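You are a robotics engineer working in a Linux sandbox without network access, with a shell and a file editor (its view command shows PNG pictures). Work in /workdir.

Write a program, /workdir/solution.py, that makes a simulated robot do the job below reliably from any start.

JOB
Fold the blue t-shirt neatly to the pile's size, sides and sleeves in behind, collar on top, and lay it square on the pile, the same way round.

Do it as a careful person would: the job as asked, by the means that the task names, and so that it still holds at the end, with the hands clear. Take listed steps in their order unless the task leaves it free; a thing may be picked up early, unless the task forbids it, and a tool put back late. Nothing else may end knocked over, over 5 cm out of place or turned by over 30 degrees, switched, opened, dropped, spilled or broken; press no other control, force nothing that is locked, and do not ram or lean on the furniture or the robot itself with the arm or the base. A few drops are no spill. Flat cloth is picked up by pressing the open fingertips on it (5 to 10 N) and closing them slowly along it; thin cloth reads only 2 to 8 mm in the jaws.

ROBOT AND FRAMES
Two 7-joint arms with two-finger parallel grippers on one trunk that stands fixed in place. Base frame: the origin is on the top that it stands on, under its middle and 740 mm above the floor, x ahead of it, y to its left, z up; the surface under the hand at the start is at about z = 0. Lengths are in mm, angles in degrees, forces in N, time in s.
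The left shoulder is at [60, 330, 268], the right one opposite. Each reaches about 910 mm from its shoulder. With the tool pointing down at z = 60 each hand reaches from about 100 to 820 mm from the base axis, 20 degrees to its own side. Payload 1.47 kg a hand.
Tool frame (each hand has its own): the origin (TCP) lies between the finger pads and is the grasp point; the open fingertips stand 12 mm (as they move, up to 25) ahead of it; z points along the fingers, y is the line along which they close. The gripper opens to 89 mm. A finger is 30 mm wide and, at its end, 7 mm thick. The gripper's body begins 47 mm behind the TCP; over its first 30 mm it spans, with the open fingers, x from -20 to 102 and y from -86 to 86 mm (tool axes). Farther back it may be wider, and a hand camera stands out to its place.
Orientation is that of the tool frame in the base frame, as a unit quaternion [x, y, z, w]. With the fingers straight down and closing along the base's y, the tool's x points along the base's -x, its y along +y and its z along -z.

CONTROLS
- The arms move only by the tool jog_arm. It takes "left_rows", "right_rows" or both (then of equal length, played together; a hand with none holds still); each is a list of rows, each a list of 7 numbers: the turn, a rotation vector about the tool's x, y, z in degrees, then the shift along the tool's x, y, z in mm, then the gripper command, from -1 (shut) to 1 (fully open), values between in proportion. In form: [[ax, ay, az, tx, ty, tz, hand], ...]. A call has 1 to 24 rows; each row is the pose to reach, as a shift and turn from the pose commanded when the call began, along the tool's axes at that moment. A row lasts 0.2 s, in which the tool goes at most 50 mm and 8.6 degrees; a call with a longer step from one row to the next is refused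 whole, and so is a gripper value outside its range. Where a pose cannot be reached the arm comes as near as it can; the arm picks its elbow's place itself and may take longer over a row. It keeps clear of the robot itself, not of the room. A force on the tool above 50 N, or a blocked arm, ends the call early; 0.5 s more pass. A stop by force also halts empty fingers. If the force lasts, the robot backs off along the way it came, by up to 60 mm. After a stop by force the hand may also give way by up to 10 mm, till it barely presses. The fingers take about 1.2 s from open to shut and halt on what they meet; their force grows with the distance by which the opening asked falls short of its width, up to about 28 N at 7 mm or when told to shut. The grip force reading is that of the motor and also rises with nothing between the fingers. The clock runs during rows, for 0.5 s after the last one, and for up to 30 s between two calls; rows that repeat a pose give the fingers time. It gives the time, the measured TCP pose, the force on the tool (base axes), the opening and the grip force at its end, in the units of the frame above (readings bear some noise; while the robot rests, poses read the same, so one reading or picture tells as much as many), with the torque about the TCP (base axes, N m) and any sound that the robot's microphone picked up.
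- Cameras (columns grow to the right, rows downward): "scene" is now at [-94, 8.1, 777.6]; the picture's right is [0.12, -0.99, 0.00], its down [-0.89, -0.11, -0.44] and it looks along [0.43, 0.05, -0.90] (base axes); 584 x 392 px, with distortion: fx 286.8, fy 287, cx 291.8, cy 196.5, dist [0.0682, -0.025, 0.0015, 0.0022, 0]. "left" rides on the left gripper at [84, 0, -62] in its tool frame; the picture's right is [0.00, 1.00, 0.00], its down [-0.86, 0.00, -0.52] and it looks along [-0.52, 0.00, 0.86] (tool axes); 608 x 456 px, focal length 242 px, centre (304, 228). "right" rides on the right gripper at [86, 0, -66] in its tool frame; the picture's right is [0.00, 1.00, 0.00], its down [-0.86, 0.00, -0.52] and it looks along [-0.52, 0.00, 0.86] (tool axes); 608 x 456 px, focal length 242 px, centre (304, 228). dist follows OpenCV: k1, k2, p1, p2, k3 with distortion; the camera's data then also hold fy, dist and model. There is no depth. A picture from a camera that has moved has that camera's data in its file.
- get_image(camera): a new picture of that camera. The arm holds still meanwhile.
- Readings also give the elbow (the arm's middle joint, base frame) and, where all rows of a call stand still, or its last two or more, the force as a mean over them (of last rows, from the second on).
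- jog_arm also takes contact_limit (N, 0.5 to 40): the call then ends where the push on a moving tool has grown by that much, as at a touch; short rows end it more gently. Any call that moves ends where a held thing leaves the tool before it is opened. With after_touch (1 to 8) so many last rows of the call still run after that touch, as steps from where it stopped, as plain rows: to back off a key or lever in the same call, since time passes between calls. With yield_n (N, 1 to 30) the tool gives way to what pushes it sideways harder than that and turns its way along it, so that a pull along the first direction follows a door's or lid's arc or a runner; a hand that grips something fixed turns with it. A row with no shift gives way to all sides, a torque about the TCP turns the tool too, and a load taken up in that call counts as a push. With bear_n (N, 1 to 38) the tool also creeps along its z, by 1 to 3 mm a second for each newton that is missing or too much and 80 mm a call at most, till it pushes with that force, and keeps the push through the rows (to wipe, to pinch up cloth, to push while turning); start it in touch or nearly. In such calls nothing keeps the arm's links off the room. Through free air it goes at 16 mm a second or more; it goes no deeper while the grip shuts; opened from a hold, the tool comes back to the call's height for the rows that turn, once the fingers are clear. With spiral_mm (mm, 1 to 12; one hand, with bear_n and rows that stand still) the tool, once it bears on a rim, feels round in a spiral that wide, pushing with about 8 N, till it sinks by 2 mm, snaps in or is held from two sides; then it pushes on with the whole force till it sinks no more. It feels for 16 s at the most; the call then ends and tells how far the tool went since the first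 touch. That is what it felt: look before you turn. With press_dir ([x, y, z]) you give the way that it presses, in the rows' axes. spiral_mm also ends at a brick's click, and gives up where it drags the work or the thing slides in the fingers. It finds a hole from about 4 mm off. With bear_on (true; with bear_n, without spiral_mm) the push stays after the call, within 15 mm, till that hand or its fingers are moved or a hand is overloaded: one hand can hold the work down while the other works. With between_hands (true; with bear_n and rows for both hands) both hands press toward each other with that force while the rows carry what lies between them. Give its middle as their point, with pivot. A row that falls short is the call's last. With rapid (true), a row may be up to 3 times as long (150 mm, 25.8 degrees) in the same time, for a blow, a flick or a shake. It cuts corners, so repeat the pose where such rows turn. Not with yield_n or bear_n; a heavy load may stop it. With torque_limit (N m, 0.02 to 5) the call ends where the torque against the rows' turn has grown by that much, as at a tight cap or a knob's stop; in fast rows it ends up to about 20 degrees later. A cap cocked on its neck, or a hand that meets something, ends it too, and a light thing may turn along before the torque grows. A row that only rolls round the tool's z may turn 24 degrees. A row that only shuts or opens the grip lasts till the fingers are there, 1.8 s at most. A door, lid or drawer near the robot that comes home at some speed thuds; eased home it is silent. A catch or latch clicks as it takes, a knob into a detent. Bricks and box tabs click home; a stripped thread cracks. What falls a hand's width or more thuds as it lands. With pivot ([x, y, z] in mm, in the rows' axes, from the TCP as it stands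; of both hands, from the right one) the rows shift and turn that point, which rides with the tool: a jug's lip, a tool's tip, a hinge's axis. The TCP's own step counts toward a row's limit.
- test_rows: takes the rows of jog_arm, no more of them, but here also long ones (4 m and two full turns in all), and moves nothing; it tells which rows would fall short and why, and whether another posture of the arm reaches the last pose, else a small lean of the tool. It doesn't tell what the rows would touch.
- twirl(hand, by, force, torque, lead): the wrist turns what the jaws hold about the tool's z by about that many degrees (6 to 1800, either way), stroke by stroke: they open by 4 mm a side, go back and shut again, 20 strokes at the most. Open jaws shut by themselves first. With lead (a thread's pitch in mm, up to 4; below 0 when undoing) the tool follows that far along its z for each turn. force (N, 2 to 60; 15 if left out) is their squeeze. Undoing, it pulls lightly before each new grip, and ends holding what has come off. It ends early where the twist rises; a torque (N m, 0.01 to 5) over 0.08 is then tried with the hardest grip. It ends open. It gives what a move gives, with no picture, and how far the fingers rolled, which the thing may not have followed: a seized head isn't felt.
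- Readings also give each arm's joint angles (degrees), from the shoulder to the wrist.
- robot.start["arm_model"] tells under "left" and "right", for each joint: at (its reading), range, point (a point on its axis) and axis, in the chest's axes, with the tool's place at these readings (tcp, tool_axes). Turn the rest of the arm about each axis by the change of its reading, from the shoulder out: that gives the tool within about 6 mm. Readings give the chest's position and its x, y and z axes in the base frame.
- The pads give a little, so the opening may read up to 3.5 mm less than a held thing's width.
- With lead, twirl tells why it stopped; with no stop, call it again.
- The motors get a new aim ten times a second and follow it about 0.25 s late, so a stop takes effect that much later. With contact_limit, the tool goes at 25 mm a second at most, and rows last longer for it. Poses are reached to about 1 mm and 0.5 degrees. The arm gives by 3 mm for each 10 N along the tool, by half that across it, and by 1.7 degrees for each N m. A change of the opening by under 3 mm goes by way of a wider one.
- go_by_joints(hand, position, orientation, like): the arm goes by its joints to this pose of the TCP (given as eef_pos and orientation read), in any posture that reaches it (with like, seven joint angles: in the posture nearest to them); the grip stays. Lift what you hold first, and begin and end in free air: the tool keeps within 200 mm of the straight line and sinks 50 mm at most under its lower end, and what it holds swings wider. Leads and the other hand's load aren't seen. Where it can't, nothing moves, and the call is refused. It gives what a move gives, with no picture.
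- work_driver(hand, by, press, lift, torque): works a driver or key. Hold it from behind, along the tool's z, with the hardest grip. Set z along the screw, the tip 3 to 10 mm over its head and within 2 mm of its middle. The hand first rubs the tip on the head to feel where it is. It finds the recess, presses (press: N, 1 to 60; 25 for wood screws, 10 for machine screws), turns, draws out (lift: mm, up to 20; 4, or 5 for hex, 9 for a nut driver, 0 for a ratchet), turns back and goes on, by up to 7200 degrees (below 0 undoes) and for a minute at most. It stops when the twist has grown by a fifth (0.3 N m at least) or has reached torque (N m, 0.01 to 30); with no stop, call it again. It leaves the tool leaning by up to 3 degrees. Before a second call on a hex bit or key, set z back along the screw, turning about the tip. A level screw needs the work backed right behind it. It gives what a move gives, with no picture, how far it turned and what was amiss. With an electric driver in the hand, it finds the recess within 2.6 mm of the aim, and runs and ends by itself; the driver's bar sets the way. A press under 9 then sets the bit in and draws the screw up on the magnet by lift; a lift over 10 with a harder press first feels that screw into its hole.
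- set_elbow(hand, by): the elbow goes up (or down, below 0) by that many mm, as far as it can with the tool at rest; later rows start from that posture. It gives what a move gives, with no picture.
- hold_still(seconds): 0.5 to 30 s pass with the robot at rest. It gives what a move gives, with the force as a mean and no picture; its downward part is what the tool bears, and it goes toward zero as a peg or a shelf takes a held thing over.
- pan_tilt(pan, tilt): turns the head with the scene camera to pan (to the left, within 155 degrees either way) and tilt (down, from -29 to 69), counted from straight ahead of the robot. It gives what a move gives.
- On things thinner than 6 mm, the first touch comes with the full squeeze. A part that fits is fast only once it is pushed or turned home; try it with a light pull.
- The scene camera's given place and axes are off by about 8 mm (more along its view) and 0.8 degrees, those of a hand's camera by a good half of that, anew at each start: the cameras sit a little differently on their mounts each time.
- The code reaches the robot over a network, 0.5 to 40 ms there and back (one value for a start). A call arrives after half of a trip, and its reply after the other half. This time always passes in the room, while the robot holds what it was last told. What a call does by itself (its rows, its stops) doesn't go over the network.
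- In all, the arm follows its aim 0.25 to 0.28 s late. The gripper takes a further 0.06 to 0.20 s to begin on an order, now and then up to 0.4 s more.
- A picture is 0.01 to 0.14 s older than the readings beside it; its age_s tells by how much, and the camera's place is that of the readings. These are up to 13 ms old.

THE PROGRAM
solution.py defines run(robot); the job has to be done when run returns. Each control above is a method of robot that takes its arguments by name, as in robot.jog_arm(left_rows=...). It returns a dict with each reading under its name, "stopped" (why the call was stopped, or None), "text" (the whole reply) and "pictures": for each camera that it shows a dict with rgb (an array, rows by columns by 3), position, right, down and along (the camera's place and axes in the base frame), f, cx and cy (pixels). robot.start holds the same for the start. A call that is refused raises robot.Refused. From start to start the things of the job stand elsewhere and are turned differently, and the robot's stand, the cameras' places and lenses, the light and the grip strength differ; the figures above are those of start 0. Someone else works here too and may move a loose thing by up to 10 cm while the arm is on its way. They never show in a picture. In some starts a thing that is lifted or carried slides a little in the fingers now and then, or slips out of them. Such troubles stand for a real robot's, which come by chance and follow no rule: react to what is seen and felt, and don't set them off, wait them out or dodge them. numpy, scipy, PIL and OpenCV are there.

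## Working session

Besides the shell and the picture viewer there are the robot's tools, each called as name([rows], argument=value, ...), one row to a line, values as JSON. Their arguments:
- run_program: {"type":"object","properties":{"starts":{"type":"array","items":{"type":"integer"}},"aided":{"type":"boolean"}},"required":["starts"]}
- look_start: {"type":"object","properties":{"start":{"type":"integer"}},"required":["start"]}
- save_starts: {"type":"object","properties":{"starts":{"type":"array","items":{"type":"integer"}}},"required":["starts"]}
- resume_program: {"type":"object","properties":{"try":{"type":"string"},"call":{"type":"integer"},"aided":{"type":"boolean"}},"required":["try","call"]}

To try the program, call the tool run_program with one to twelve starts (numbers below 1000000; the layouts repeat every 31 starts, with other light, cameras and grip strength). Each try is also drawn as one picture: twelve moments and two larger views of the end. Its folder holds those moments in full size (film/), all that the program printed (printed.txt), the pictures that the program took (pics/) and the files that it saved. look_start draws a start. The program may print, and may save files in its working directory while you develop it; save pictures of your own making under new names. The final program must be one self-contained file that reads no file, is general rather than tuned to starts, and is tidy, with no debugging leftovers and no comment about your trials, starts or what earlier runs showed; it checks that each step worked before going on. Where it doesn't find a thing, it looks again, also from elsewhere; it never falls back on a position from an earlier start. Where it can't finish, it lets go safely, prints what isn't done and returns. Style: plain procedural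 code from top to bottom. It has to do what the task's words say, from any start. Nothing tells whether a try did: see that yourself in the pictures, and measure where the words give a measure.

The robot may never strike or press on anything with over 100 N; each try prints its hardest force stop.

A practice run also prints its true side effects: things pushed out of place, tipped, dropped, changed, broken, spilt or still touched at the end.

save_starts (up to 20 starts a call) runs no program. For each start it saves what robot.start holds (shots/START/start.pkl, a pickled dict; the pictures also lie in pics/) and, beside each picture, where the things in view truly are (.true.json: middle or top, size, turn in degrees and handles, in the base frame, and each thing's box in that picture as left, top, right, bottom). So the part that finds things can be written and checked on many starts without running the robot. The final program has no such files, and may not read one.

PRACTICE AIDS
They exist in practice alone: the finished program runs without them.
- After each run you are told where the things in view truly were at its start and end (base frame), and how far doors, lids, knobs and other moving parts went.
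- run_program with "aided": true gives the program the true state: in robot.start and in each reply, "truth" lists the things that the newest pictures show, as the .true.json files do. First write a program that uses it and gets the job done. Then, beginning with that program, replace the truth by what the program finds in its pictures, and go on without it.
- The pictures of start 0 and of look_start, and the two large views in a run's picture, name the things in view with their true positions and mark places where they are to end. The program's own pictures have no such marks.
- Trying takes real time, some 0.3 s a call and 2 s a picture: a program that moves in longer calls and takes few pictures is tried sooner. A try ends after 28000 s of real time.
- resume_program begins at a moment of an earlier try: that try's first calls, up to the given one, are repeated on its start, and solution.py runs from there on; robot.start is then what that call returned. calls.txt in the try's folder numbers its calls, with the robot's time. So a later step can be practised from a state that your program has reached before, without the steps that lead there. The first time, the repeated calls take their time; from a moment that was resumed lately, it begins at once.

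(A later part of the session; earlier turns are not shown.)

```bash
cd /workdir; python3 -c "
import pickle,json,numpy as np
for i in range(40):
    t=json.load(open(f'shots/{i}/pics/000_scene.true.json'))['things']
    s=pickle.load(open(f'shots/{i}/start.pkl','rb'))
    sh=[x for x in t if x['name']=='blue t-shirt'][0]
    p=[x for x in t if x['name'].startswith('folded')]
    d=np.array(sh['neck'])-sh['centre']
    print(i,sh['centre'][:2],round(np.degrees(np.arctan2(d[1],d[0]))),[(x['centre'],x['yaw']) for x in p[:1]],s['left_eef_pos'],s['right_eef_pos'],np.round(s['left_joint angles'][:3]),np.round(s['right_joint angles'][:3]),[x['name'] for x in t if 'shirt' not in x['name']])
"
python3 -c "
import cv2,numpy as np
ims=[cv2.imread(f'shots/{i}/pics/000_scene.png') for i in range(20,32)]
cv2.imwrite('m1.png',np.vstack([np.hstack(ims[r*3:r*3+3]) for r in range(4)]))
"
```

```text
0 [307.0, -30.0] 3 [([287.0, 383.0, 51.0], -90.0)] [420.0, 194.6, 259.0] [430.9, -168.9, 241.2] [ 38. -18. -16.] [ 83. -23. -53.] []
1 [316.0, -35.0] 7 [([287.0, 383.0, 51.0], -90.0)] [436.9, 234.1, 260.7] [363.5, -145.8, 327.1] [ 78. -31. -53.] [ 61. -27. -23.] []
2 [260.0, -2.0] 1 [([287.0, 383.0, 51.0], -90.0)] [437.8, 149.4, 269.9] [409.2, -216.3, 289.5] [ 40. -11. -13.] [ 79. -36. -48.] []
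3 [328.0, -22.0] -10 [([287.0, 383.0, 51.0], -90.0)] [434.7, 158.9, 294.8] [418.8, -196.6, 249.4] [ 40. -13. -14.] [ 81. -30. -51.] []
4 [254.0, -27.0] 6 [([287.0, 383.0, 51.0], -90.0)] [441.5, 138.7, 289.0] [365.7, -140.4, 320.4] [ 40. -10. -13.] [ 62. -26. -24.] []
5 [323.0, -63.0] 7 [([287.0, 383.0, 51.0], -90.0)] [408.2, 217.7, 252.4] [360.1, -154.2, 340.4] [ 37. -22. -17.] [ 59. -28. -22.] []
6 [302.0, -44.0] 23 [([287.0, 383.0, 51.0], -90.0)] [448.5, 233.5, 258.7] [355.2, -165.2, 322.1] [ 79. -28. -55.] [ 60. -31. -24.] []
7 [315.0, 63.0] 12 [([287.0, 483.0, 51.0], -90.0)] [422.9, 481.6, 270.2] [462.6, 1.0, 243.2] [-61. -20.  34.] [28. 10. 12.] ['safety goggles']
8 [251.0, -33.0] -10 [([287.0, 383.0, 51.0], -90.0)] [423.0, 187.3, 292.0] [432.2, -165.5, 266.3] [ 72. -24. -42.] [ 83. -23. -51.] []
9 [334.0, -50.0] 2 [([287.0, 383.0, 51.0], -90.0)] [466.3, 226.7, 253.4] [372.5, -120.6, 315.2] [ 81. -22. -59.] [ 49. -21. -12.] []
10 [260.0, 80.0] -2 [([287.0, 483.0, 51.0], -90.0)] [382.6, 428.9, 297.1] [389.3, -42.4, 335.1] [-37. -29.  16.] [37. -8.  4.] []
11 [315.0, -101.0] -4 [([287.0, 333.0, 51.0], -90.0)] [448.5, 115.2, 275.4] [388.2, -252.0, 281.0] [32. -6. -3.] [ 74. -43. -45.] []
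12 [296.0, -57.0] 3 [([287.0, 383.0, 51.0], -90.0)] [427.4, 177.6, 300.2] [439.3, -145.3, 259.8] [ 39. -16. -15.] [ 84. -17. -52.] []
13 [316.0, -51.0] -6 [([287.0, 383.0, 51.0], -90.0)] [362.2, 149.1, 337.3] [422.7, -188.4, 291.9] [ 62. -27. -24.] [ 81. -29. -49.] []
14 [283.0, -14.0] 13 [([287.0, 433.0, 51.0], -90.0)] [450.2, 267.5, 300.5] [446.1, -122.5, 241.2] [ 72. -29. -51.] [37. -6. -8.] []
15 [293.0, -29.0] -9 [([287.0, 383.0, 51.0], -90.0)] [355.8, 163.9, 325.7] [411.8, -211.3, 256.4] [ 62. -31. -25.] [ 79. -34. -50.] []
16 [301.0, -21.0] 19 [([287.0, 433.0, 51.0], -90.0)] [399.3, 233.5, 275.3] [503.7, -88.1, 234.4] [ 75. -38. -46.] [ 7.  7. 23.] []
17 [306.0, 59.0] 16 [([287.0, 483.0, 51.0], -90.0)] [365.5, 283.9, 342.1] [531.5, -26.5, 316.2] [ 44. -37. -24.] [14. 18. 24.] []
18 [269.0, -26.0] -16 [([287.0, 383.0, 51.0], -90.0)] [350.6, 174.8, 329.4] [429.4, -172.7, 277.1] [ 62. -33. -25.] [ 82. -25. -50.] []
19 [276.0, 41.0] 23 [([237.0, 483.0, 51.0], -90.0)] [444.0, 402.0, 299.8] [460.9, 40.3, 264.6] [-69. -28.  47.] [36. 14.  7.] []
20 [275.0, -44.0] 18 [([287.0, 383.0, 51.0], -90.0)] [365.0, 141.8, 331.3] [366.6, -137.5, 304.8] [ 61. -26. -23.] [ 57. -25. -20.] []
21 [278.0, -74.0] -20 [([287.0, 383.0, 51.0], -90.0)] [426.7, 179.4, 289.1] [540.3, -280.9, 232.7] [ 39. -16. -15.] [107. -32. -88.] []
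22 [333.0, -36.0] -11 [([287.0, 383.0, 51.0], -90.0)] [459.3, 227.5, 238.0] [435.4, -156.4, 241.6] [ 82. -25. -60.] [ 84. -20. -53.] []
23 [285.0, -28.0] 15 [([287.0, 383.0, 51.0], -90.0)] [415.1, 205.0, 264.3] [417.6, -199.3, 264.6] [ 38. -20. -16.] [ 80. -31. -50.] []
24 [291.0, -56.0] -21 [([287.0, 383.0, 51.0], -90.0)] [413.2, 208.4, 262.1] [437.6, -151.0, 251.5] [ 38. -21. -16.] [ 84. -18. -52.] []
25 [301.0, -89.0] -21 [([287.0, 333.0, 51.0], -90.0)] [441.7, 137.6, 252.9] [423.3, -271.2, 249.3] [ 40.  -9. -12.] [ 75. -38. -53.] []
26 [292.0, -28.0] -13 [([287.0, 383.0, 51.0], -90.0)] [436.9, 152.7, 292.5] [418.1, -198.5, 241.4] [ 40. -12. -13.] [ 81. -30. -52.] []
27 [257.0, -5.0] 8 [([287.0, 383.0, 51.0], -90.0)] [438.6, 147.7, 284.7] [358.9, -156.7, 323.1] [ 40. -12. -13.] [ 61. -29. -24.] []
28 [252.0, -63.0] -8 [([287.0, 383.0, 51.0], -90.0)] [360.5, 153.0, 323.0] [438.9, -147.4, 249.0] [ 62. -28. -24.] [ 84. -17. -52.] []
29 [312.0, -59.0] 20 [([287.0, 383.0, 51.0], -90.0)] [447.6, 218.9, 263.8] [434.4, -159.6, 233.5] [ 78. -26. -54.] [ 83. -20. -54.] []
30 [289.0, -40.0] -21 [([287.0, 383.0, 51.0], -90.0)] [373.9, 116.8, 301.1] [368.4, -132.5, 306.7] [ 60. -21. -22.] [ 54. -23. -18.] []
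31 [307.0, -30.0] 3 [([287.0, 383.0, 51.0], -90.0)] [411.9, 210.7, 251.7] [441.5, -138.5, 239.8] [ 37. -21. -16.] [ 52.  -9. -24.] []
32 [316.0, -35.0] 7 [([287.0, 383.0, 51.0], -90.0)] [431.3, 168.2, 269.1] [422.0, -190.2, 293.8] [ 39. -14. -14.] [ 81. -29. -49.] []
33 [260.0, -2.0] 1 [([287.0, 383.0, 51.0], -90.0)] [372.8, 120.3, 298.0] [428.8, -174.2, 303.4] [ 54. -21. -17.] [ 82. -25. -49.] []
34 [328.0, -22.0] -10 [([287.0, 383.0, 51.0], -90.0)] [412.9, 208.6, 317.6] [439.0, -221.0, 263.0] [ 38. -22. -16.] [ 93. -40. -61.] []
35 [254.0, -27.0] 6 [([287.0, 383.0, 51.0], -90.0)] [367.0, 136.3, 303.8] [420.7, -192.7, 317.1] [ 61. -25. -24.] [ 82. -30. -48.] []
36 [323.0, -63.0] 7 [([287.0, 383.0, 51.0], -90.0)] [362.5, 148.0, 335.7] [372.1, -122.2, 326.2] [ 62. -27. -24.] [ 63. -22. -24.] []
37 [302.0, -44.0] 23 [([287.0, 383.0, 51.0], -90.0)] [362.3, 149.0, 328.7] [426.7, -179.3, 279.1] [ 62. -28. -24.] [ 82. -26. -50.] []
38 [315.0, 63.0] 12 [([287.0, 483.0, 51.0], -90.0)] [342.9, 310.7, 342.1] [463.0, -2.7, 299.2] [ 56. -49. -32.] [29.  8. 11.] []
39 [251.0, -33.0] -10 [([287.0, 383.0, 51.0], -90.0)] [360.5, 153.1, 339.3] [366.8, -136.7, 326.3] [ 62. -28. -24.] [ 62. -25. -24.] []
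```

View /workdir/m1.png

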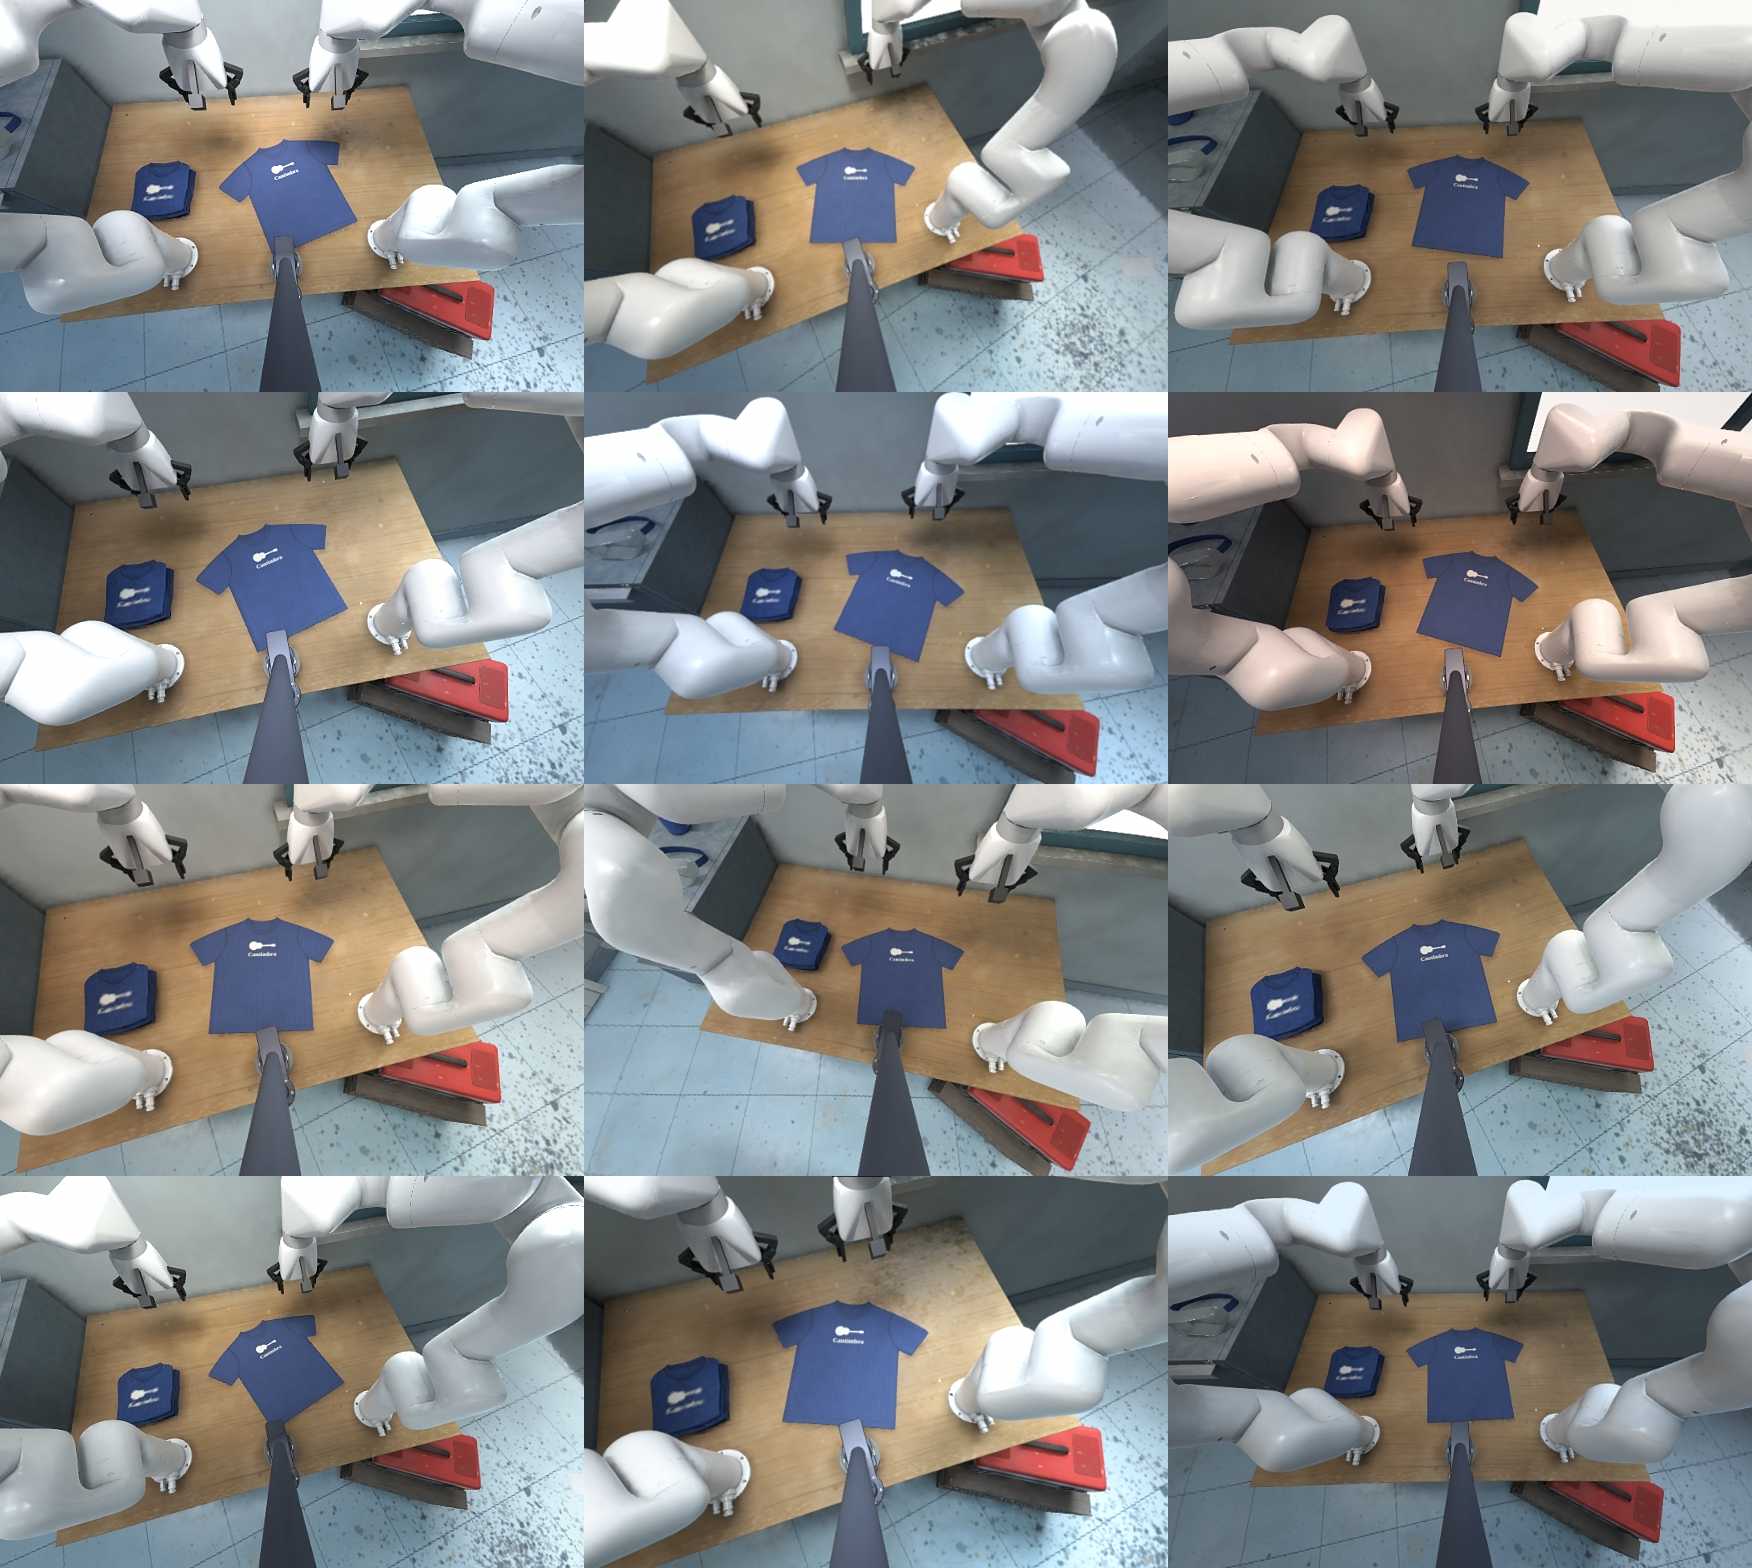

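```bash
mkdir -p /workdir/dev; cd /workdir; cat > dev/viz.py <<'EOF'
import cv2, numpy as np, json, pickle
def project(p, P):
    P=np.asarray(P,float)-np.asarray(p['position'])
    z=P@np.asarray(p['along']); zz=np.maximum(z,1e-3)
    x=P@np.asarray(p['right'])/zz; y=P@np.asarray(p['down'])/zz
    r2=x*x+y*y
    if p.get('dist') is not None:
        k1,k2,p1,p2,k3=p['dist']; k=1+k1*r2+k2*r2**2+k3*r2**3
        x,y=x*k+2*p1*x*y+p2*(r2+2*x*x), y*k+p1*(r2+2*y*y)+2*p2*x*y
    u=p['f']*x+p['cx']; v=p.get('fy',p['f'])*y+p['cy']
    bad=(z<=1)|(r2>2.6)
    return np.where(bad,-10,u),np.where(bad,-10,v)
def top(p,z=2,x0=-150,x1=800,y0=-650,y1=750,s=1.0,grid=True):
    X,Y=np.meshgrid(np.arange(x1,x0,-s),np.arange(y1,y0,-s),indexing='ij')
    u,v=project(p,np.stack([X,Y,np.full_like(X,z,dtype=float)],-1))
    im=cv2.remap(np.ascontiguousarray(p['rgb'][...,::-1]),u.astype('f4'),v.astype('f4'),cv2.INTER_CUBIC)
    if grid:
        o=im.copy()
        for x in range(int(np.ceil(x0/100)*100),int(x1),100):
            r=int((x1-x)/s); cv2.line(o,(0,r),(im.shape[1],r),(0,255,0),1); cv2.putText(im,str(x),(2,r-2),0,.45,(0,255,255),1); cv2.putText(o,str(x),(2,r-2),0,.45,(0,255,255),1)
        for y in range(int(np.ceil(y0/100)*100),int(y1),100):
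            c=int((y1-y)/s); cv2.line(o,(c,0),(c,im.shape[0]),(0,255,0),1); cv2.putText(im,str(y),(c+2,12),0,.45,(0,255,255),1); cv2.putText(o,str(y),(c+2,12),0,.45,(0,255,255),1)
        im=cv2.addWeighted(im,.75,o,.25,0)
    return im
def load(png):
    p=json.load(open(png[:-4]+'.json')); p['rgb']=cv2.imread(png)[...,::-1]; return p
def start(i): return pickle.load(open(f'/workdir/shots/{i}/start.pkl','rb'))
EOF
python3 -c "
import sys; sys.path.insert(0,'dev')
from viz import *
s=start(2)
cv2.imwrite('m1.png',top(s['pictures']['scene']))
cv2.imwrite('m2.png',np.hstack([cv2.resize(start(i)['pictures']['left']['rgb'][...,::-1],None,fx=1.4,fy=1.4) for i in (7,19)]))
"
```

```text
(no output)
```

View /workdir/m1.png

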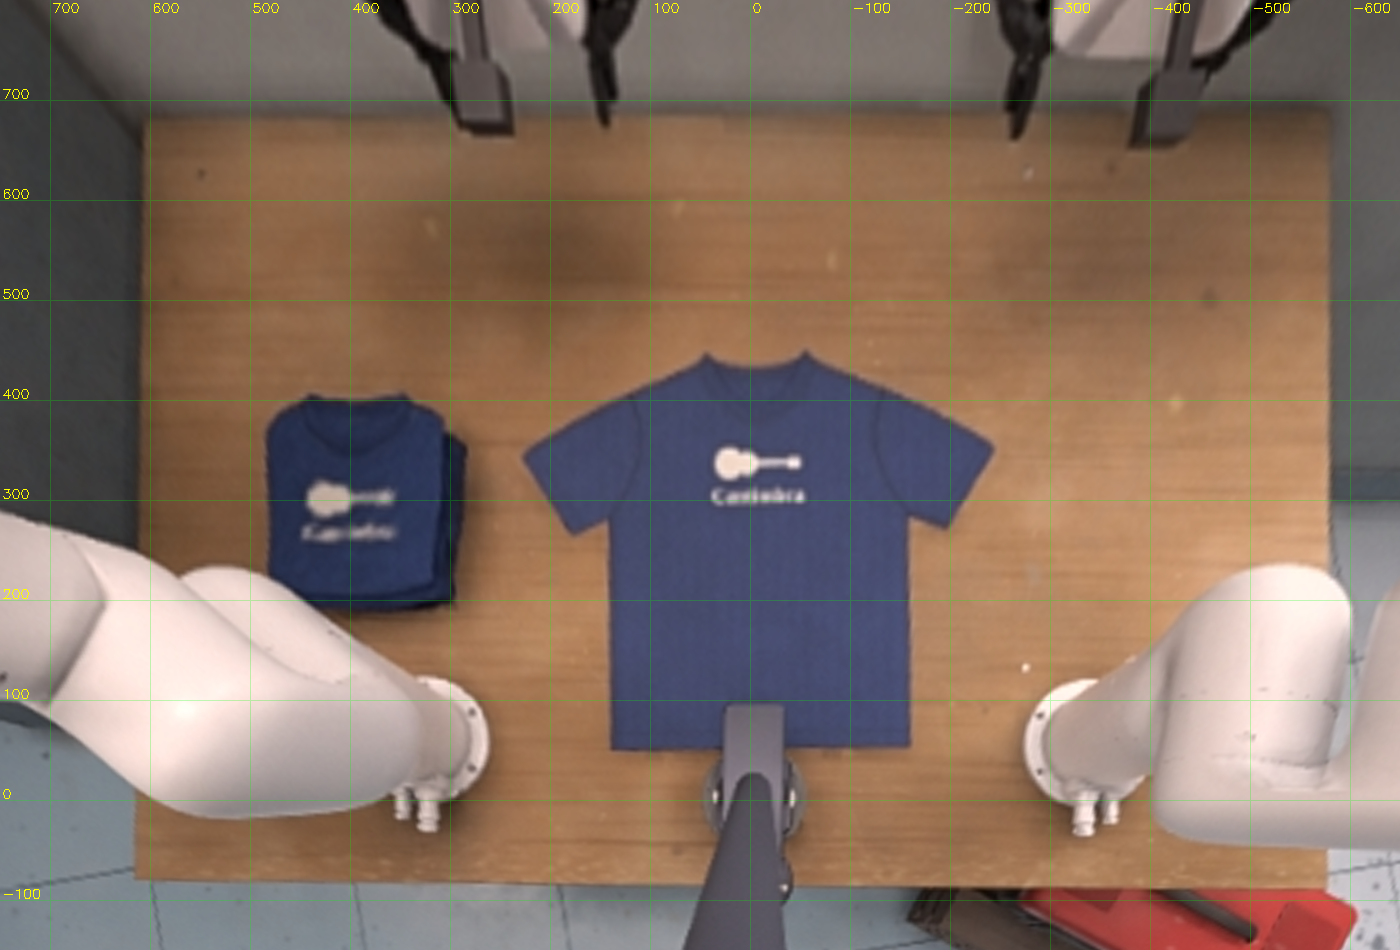

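View /workdir/m2.png

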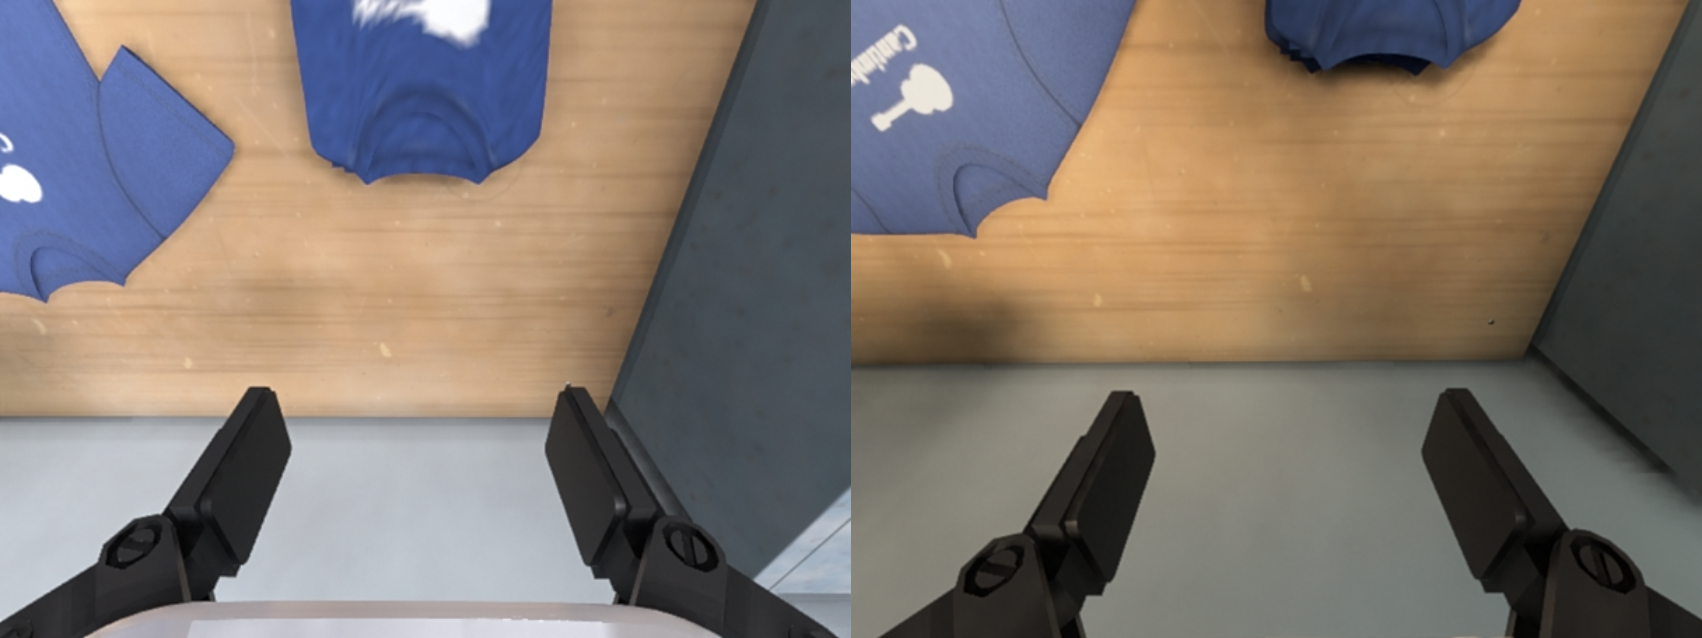

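```bash
cd /workdir; cat > dev/lib.py <<'EOF'
import numpy as np, cv2, time
from scipy.spatial.transform import Rotation as Rot
HANDS=("left","right")
DOWN=Rot.from_quat([0,1,0,0])
S={}
def note(r):
    S['r']=r
    return r
def begin(robot):
    S['robot']=robot; note(robot.start)
    S['grip']={h:(robot.start[h+'_grip_width'] if robot.start[h+'_grip_width']>12 else 0) for h in HANDS}
    S['t0']=time.time()
def pos(h): return np.array(S['r'][h+'_eef_pos'],float)
def rot(h): return Rot.from_quat(S['r'][h+'_orientation'])
def down(yaw,tilt=(0,0,0)): return Rot.from_rotvec(np.radians(tilt))*Rot.from_euler('z',yaw,degrees=True)*DOWN
def gcmd(w): return float(np.clip(w/44.5-1,-1,1))
def row(h,p,R,w):
    R0=rot(h)
    return [*np.degrees((R0.inv()*R).as_rotvec()).tolist(),*R0.inv().apply(np.asarray(p,float)-pos(h)).tolist(),gcmd(w)]
def show(tag=''):
    r=S['r']
    print(f"[{tag}] t={r['time_s']} real={time.time()-S['t0']:.0f} stop={r['stopped']}",*[f"\n    {h[0]} p={r[h+'_eef_pos']} F={r[h+'_contact_force']} w={r[h+'_grip_width']} ff={r[h+'_finger_force']} q={np.round(r[h+'_joint angles']).astype(int).tolist()}" for h in HANDS])
def play(track,**kw):
    n=len(next(iter(track.values())))
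    k=int(np.ceil(n/24)); m=int(np.ceil(n/k))
    for i in range(0,n,m):
        rows={h+'_rows':[row(h,*w) for w in t[i:i+m]] for h,t in track.items()}
        r=note(S['robot'].jog_arm(**rows,**kw))
        for h,t in track.items(): S['grip'][h]=t[i:i+m][-1][2]
        if r['stopped']:
            print('STOPPED',r['stopped']); return False
    return True
def path(ways,step=30,turn=7.5,**kw):
    """ways: hand -> list of (p,R or None,w or None); the lists are equally long."""
    cur={h:(pos(h),rot(h),S['grip'][h]) for h in ways}
    track={h:[] for h in ways}
    for i in range(len(next(iter(ways.values())))):
        nxt={}
        for h in ways:
            w=list(ways[h][i])+[None,None]
            nxt[h]=(cur[h][0] if w[0] is None else np.array(w[0],float),cur[h][1] if w[1] is None else w[1],cur[h][2] if w[2] is None else w[2])
        n=max(1,*[int(np.ceil(max(np.linalg.norm(nxt[h][0]-cur[h][0])/step,np.degrees((cur[h][1].inv()*nxt[h][1]).magnitude())/turn))) for h in ways])
        for h in ways:
            dv=(cur[h][1].inv()*nxt[h][1]).as_rotvec()
            for k in range(1,n+1):
                a=k/n
                track[h].append((cur[h][0]+a*(nxt[h][0]-cur[h][0]),cur[h][1]*Rot.from_rotvec(a*dv),nxt[h][2]))
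        cur=nxt
    return play(track,**kw)
def go(left=None,right=None,**kw):
    return path({h:[w] for h,w in (('left',left),('right',right)) if w is not None},**kw)
def pic(c):
    r=note(S['robot'].get_image(camera=c)); 
    return r['pictures'][c]
def truth():
    for t in S['r'].get('truth') or []:
        if t['name']=='blue t-shirt': print('   truth',{k:v for k,v in t.items() if k not in('box','name')})
EOF
cat > dev/e1.py <<'EOF'
def run(robot):
    begin(robot)
    print(type(robot.start['truth']), robot.start['truth'])
    # right hand pinches the middle of the right half, left hand watches
    go(right=([250,-90,60],down(0),40),left=([250,150,90],down(-15,(-40,0,0)),89),step=40); show('above'); print(S['r']['text']); print(S['r'].keys(), S['r']['pictures'].keys())
    go(right=([250,-90,15],),step=10,contact_limit=4); show('touch'); print(S['r']['text'])
    pic('right')
    p=pos('right');R=rot('right')
    play({'right':[(p,R,40)]*3+[(p,R,w) for w in np.linspace(36,0,10)]+[(p,R,0)]*3},bear_n=7); show('pinch'); print(S['r']['text'])
    pic('right');pic('left')
    go(right=([250,-90,80],),step=15); show('lift')
    pic('right');pic('left');pic('scene');truth()
    go(right=([250,-90,180],),step=20); show('lift')
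    pic('right');pic('left');pic('scene');truth()
    go(right=([250,-90,400],),left=([250,250,200],down(-15,(-50,0,0))),step=20); show('lift')
    robot.hold_still(seconds=2)
    pic('right');pic('left');pic('scene');truth()
EOF
cat dev/lib.py dev/e1.py > solution.py
```

```text
(no output)
```

run_program(starts=[2], aided=true)

```text
start 2: the program crashed; ended at 7 s after 3 calls; force stops 0; side effects: shop tee is still touched; picture: runs/004_start2/film.png
truly, at the start (base frame, mm): blue t-shirt middle [260.0, -2.0, 2.0], its own corners (two of the hem, then the upper outer ends) [[52.0, 145.0, 2.0], [58.0, -156.0, 2.0], [365.0, -230.0, 3.0], [357.0, 230.0, 3.0]], the middle of its top edge [440.0, 1.0, 2.0], 100% lying open; folded blue t-shirt middle [287.0, 383.0, 51.0], turned -90.0 degrees; folded blue t-shirt middle [282.0, 384.0, 30.0], turned -89.0 degrees; folded blue t-shirt middle [288.0, 378.0, 10.0], turned -91.0 degrees
truly, at the end (base frame, mm): blue t-shirt middle [260.0, -2.0, 2.0], its own corners (two of the hem, then the upper outer ends) [[52.0, 145.0, 2.0], [59.0, -156.0, 3.0], [364.0, -230.0, 3.0], [357.0, 230.0, 3.0]], the middle of its top edge [440.0, 1.0, 2.0], 100% lying open; folded blue t-shirt middle [287.0, 383.0, 51.0], turned -90.0 degrees; folded blue t-shirt middle [282.0, 384.0, 30.0], turned -89.0 degrees; folded blue t-shirt middle [288.0, 378.0, 10.0], turned -91.0 degrees
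left_orientation', 'left_contact_force', 'left_torque', 'left_grip_width', 'left_finger_force', 'left_joint angles', 'left_elbow', 'right_eef_pos', 'right_orientation', 'right_contact_force', 'right_torque', 'right_grip_width', 'right_finger_force', 'right_joint angles', 'right_elbow', "left joints allow a turn about the tool's z of", "right joints allow a turn about the tool's z of", 'chest position', 'chest axes', 'head pan, tilt', 'truth', 'pictures']) dict_keys([])
STOPPED stopped in row 5 (right hand): the force on the tool changed by as much as was asked; the commanded pose now lies on the row's line, as far along as the tool got
[touch] t=6.7 real=7 stop=stopped in row 5 (right hand): the force on the tool changed by as much as was asked; the commanded pose now lies on the row's line, as far along as the tool got 
    l p=[252.7, 150.8, 89.9] F=[0.2, -0.7, 0.4] w=88.7 ff=0.1 q=[63, -86, -100, 178, -76, 52, -143] 
    r p=[249.8, -88.1, 26.9] F=[0.6, -0.5, 2.7] w=40.1 ff=0.0 q=[97, -5, -48, 162, -11, 22, -120]
time_s: 6.7
left_eef_pos: [252.7, 150.8, 89.9]
left_orientation: [0.122, 0.932, -0.337, 0.045]
left_contact_force: [0.2, -0.7, 0.4]
left_torque: [0.01, -0.01, -0.01]
left_grip_width: 88.7
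left_finger_force: 0.1
left_joint angles: [62.7, -86.4, -99.7, 177.9, -76.4, 52.4, -143.1]
left_elbow: [-27.0, 613.2, 275.2]
right_eef_pos: [249.8, -88.1, 26.9]
right_orientation: [0.001, 1.0, -0.002, 0.0]
right_contact_force: [0.6, -0.5, 2.7]
right_torque: [0.0, 0.0, 0.03]
right_grip_width: 40.1
right_finger_force: 0.0
right_joint angles: [97.4, -5.1, -47.9, 161.8, -10.6, 22.1, -120.4]
right_elbow: [96.9, -315.2, 559.3]
right joints allow a turn about the tool's z of: [300.0, -90.0]
chest position: [0.2, -0.1, 268.0]
chest axes: [[1.0, 0.0, 0.0], [0.0, 1.0, 0.0], [0.0, 0.0, 1.0]]
head pan, tilt: [-1.0, 66.1]
stopped in row 5 (right hand): the force on the tool changed by as much as was asked; the commanded pose now lies on the row's line, as far along as the tool got
Traceback (most recent call last):
  File "solution.py", line 65, in run
    p=pos('right');R=rot('right')
  File "solution.py", line 13, in pos
    def pos(h): return np.array(S['r'][h+'_eef_pos'],float)
                                ~~~~~~^^^^^^^^^^^^^^
KeyError: 'right_eef_pos'
```

```bash
cd /workdir; python3 - <<'EOF'
s=open('dev/lib.py').read()
s=s.replace("""    S['r']=r
""","""    S.setdefault('r',{}).update(r)
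""")
open('dev/lib.py','w').write(s)
s=open('dev/e1.py').read()
s=s.replace("; print(S['r']['text']); print(S['r'].keys(), S['r']['pictures'].keys())","").replace("show('touch'); print(S['r']['text'])","show('touch')").replace("    print(type(robot.start['truth']), robot.start['truth'])\n","")
s=s.replace("left=([250,150,90],down(-15,(-40,0,0)),89)","left=([420,60,110],down(-130,(-25,25,0)),89)").replace("left=([420,60,110],down(-130,(-25,25,0)),89)","left=([330,130,110],down(-10,(-50,0,0)),89)").replace("left=([250,250,200],down(-15,(-50,0,0)))","left=([330,160,200],down(-10,(-60,0,0)))")
open('dev/e1.py','w').write(s)
EOF
cat dev/lib.py dev/e1.py > solution.py; ls runs/004_start2 runs/004_start2/*/; cat runs/004_start2/calls.txt
```

```text
runs/004_start2:
calls.txt
film
film.png
pics
printed.txt
solution.py

runs/004_start2/film/:
00_0s.png
01_0s.png
02_0s.png
03_7s.png
04_7s.png
05_7s.png
06_7s.png
07_7s.png
08_7s.png
09_7s.png
10_7s.png
11_7s.png

runs/004_start2/pics/:
000_left.json
000_left.png
000_right.json
000_right.png
000_scene.json
000_scene.png
004_right.json
004_right.png
1 4.4 s jog_arm
2 6.7 s jog_arm
3 6.7 s get_image
```

run_program(starts=[2], aided=true)

```text
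start 2: the program ran to its end; ended at 25 s after 19 calls; force stops 0; side effects: shop tee is still touched; picture: runs/005_start2/film.png
truly, at the start (base frame, mm): blue t-shirt middle [260.0, -2.0, 2.0], its own corners (two of the hem, then the upper outer ends) [[52.0, 145.0, 2.0], [58.0, -156.0, 2.0], [365.0, -230.0, 3.0], [357.0, 230.0, 3.0]], the middle of its top edge [440.0, 1.0, 2.0], 100% lying open; folded blue t-shirt middle [287.0, 383.0, 51.0], turned -90.0 degrees; folded blue t-shirt middle [282.0, 384.0, 30.0], turned -89.0 degrees; folded blue t-shirt middle [288.0, 378.0, 10.0], turned -91.0 degrees
truly, at the end (base frame, mm): blue t-shirt middle [252.0, -90.0, 243.0], its own corners (two of the hem, then the upper outer ends) [[191.0, -42.0, 101.0], [241.0, -134.0, 217.0], [252.0, -131.0, 229.0], [247.0, -27.0, 65.0]], the middle of its top edge [316.0, -139.0, 203.0], 16% lying open; folded blue t-shirt middle [287.0, 383.0, 51.0], turned -90.0 degrees; folded blue t-shirt middle [282.0, 384.0, 30.0], turned -89.0 degrees; folded blue t-shirt middle [288.0, 378.0, 10.0], turned -91.0 degrees
[331.9, 130.6, 109.7]
left_orientation: [0.08, 0.903, -0.421, 0.036]
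left_contact_force: [-0.1, -0.3, -0.5]
left_mean force: [0.01, -0.08, 0.05]
left_torque: [0.01, 0.01, 0.02]
left_grip_width: 88.7
left_finger_force: 0.1
left_joint angles: [82.8, -55.7, -89.7, 168.3, -19.3, 18.3, -175.4]
left_elbow: [83.0, 576.2, 431.2]
right_eef_pos: [250.9, -87.5, 27.3]
right_orientation: [-0.002, 1.0, 0.003, -0.002]
right_contact_force: [-0.1, 0.3, 8.3]
right_mean force: [-0.28, 0.18, 6.97]
right_torque: [-0.01, 0.0, 0.01]
right_grip_width: 4.8
right_finger_force: 3.8
right_joint angles: [97.4, -5.2, -48.1, 161.9, -9.5, 21.8, -121.9]
right_elbow: [96.1, -317.1, 563.6]
right joints allow a turn about the tool's z of: [300.0, -90.0]
chest position: [0.2, -0.1, 268.0]
chest axes: [[1.0, 0.0, 0.0001], [0.0, 1.0, 0.0], [-0.0001, 0.0, 1.0]]
head pan, tilt: [-1.0, 66.1]
[lift] t=17.0 real=66 stop=None 
    l p=[331.8, 130.5, 109.8] F=[0.5, 0.9, -0.6] w=88.7 ff=0.1 q=[83, -56, -90, 168, -19, 18, -175] 
    r p=[250.1, -92.1, 78.3] F=[-0.6, -0.4, -0.1] w=4.8 ff=2.8 q=[89, -20, -42, 160, -22, 37, -113]
   truth {'centre': [256.0, -17.0, 10.0], 'corners': [[343.0, 212.0, 4.0], [58.0, 119.0, 6.0], [92.0, -176.0, 2.0], [448.0, -73.0, 5.0]], 'top_z': 66.0, 'own_corners': [[58.0, 119.0, 6.0], [92.0, -176.0, 2.0], [315.0, -220.0, 2.0], [353.0, 204.0, 4.0]], 'lies_open': 0.92, 'neck': [432.0, -24.0, 2.0]}
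[lift] t=18.9 real=76 stop=None 
    l p=[331.9, 130.6, 109.7] F=[-1.0, 0.0, -0.5] w=88.7 ff=0.1 q=[83, -56, -90, 168, -19, 18, -175] 
    r p=[247.3, -89.3, 179.8] F=[-0.1, 0.6, -0.7] w=4.8 ff=3.2 q=[87, -35, -33, 152, -21, 61, -110]
   truth {'centre': [251.0, -47.0, 49.0], 'corners': [[357.0, 145.0, 4.0], [61.0, 25.0, 9.0], [193.0, -173.0, 19.0], [344.0, -157.0, 8.0]], 'top_z': 167.0, 'own_corners': [[61.0, 25.0, 9.0], [235.0, -140.0, 2.0], [243.0, -124.0, 8.0], [364.0, 134.0, 3.0]], 'lies_open': 0.54, 'neck': [365.0, -109.0, 2.0]}
[lift] t=21.9 real=89 stop=None 
    l p=[329.9, 159.4, 199.9] F=[-0.3, 0.4, 0.0] w=88.7 ff=0.0 q=[67, -86, -84, 166, -35, 44, -159] 
    r p=[250.3, -89.6, 400.0] F=[-0.6, 0.2, -0.8] w=4.8 ff=3.0 q=[90, -35, -24, 116, -14, 96, -112]
   truth {'centre': [252.0, -90.0, 243.0], 'corners': [[225.0, -15.0, 83.0], [169.0, -49.0, 131.0], [222.0, -180.0, 239.0], [363.0, -134.0, 182.0]], 'top_z': 387.0, 'own_corners': [[191.0, -42.0, 101.0], [241.0, -134.0, 217.0], [252.0, -131.0, 229.0], [247.0, -27.0, 65.0]], 'lies_open': 0.16, 'neck': [316.0, -139.0, 203.0]}
```

```bash
cd /workdir; ls runs runs/005_start2/pics; cat runs/005_start2/calls.txt; cat > dev/mont.py <<'EOF'
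import sys,cv2,numpy as np,glob,os
# usage: mont.py out cols scale files...
out,cols,sc=sys.argv[1],int(sys.argv[2]),float(sys.argv[3])
ims=[]
for f in sys.argv[4:]:
    im=cv2.imread(f); c=np.zeros((456,608,3),np.uint8)
    k=min(608/im.shape[1],456/im.shape[0])
    if k<1: im=cv2.resize(im,None,fx=k,fy=k,interpolation=cv2.INTER_AREA)
    c[:im.shape[0],:im.shape[1]]=im[:456,:608]
    c=cv2.resize(c,None,fx=sc,fy=sc,interpolation=cv2.INTER_AREA)
    cv2.putText(c,os.path.basename(f)[:-4],(3,14),0,.5,(0,255,255),1); ims.append(c)
while len(ims)%cols: ims.append(np.zeros_like(ims[0]))
cv2.imwrite(out,np.vstack([np.hstack(ims[i:i+cols]) for i in range(0,len(ims),cols)]))
EOF
python3 dev/mont.py m1.png 3 0.9 $(ls runs/005_start2/pics/*.png | tail -n +4)
```

```text
runs:
002_start1
004_start2
005_start2

runs/005_start2/pics:
000_left.json
000_left.png
000_right.json
000_right.png
000_scene.json
000_scene.png
003_right.json
003_right.png
006_right.json
006_right.png
007_left.json
007_left.png
009_right.json
009_right.png
010_left.json
010_left.png
011_scene.json
011_scene.png
013_right.json
013_right.png
014_left.json
014_left.png
015_scene.json
015_scene.png
019_right.json
019_right.png
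020_left.json
020_left.png
021_scene.json
021_scene.png
1 2.3 s jog_arm
2 4.6 s jog_arm
3 4.6 s get_image
4 15.6 s jog_arm
5 15.6 s get_image
6 15.6 s get_image
7 17.0 s jog_arm
8 17.0 s get_image
9 17.1 s get_image
10 17.1 s get_image
11 18.9 s jog_arm
12 18.9 s get_image
13 18.9 s get_image
14 19.0 s get_image
15 21.9 s jog_arm
16 24.5 s hold_still
17 24.5 s get_image
18 24.6 s get_image
19 24.6 s get_image
```

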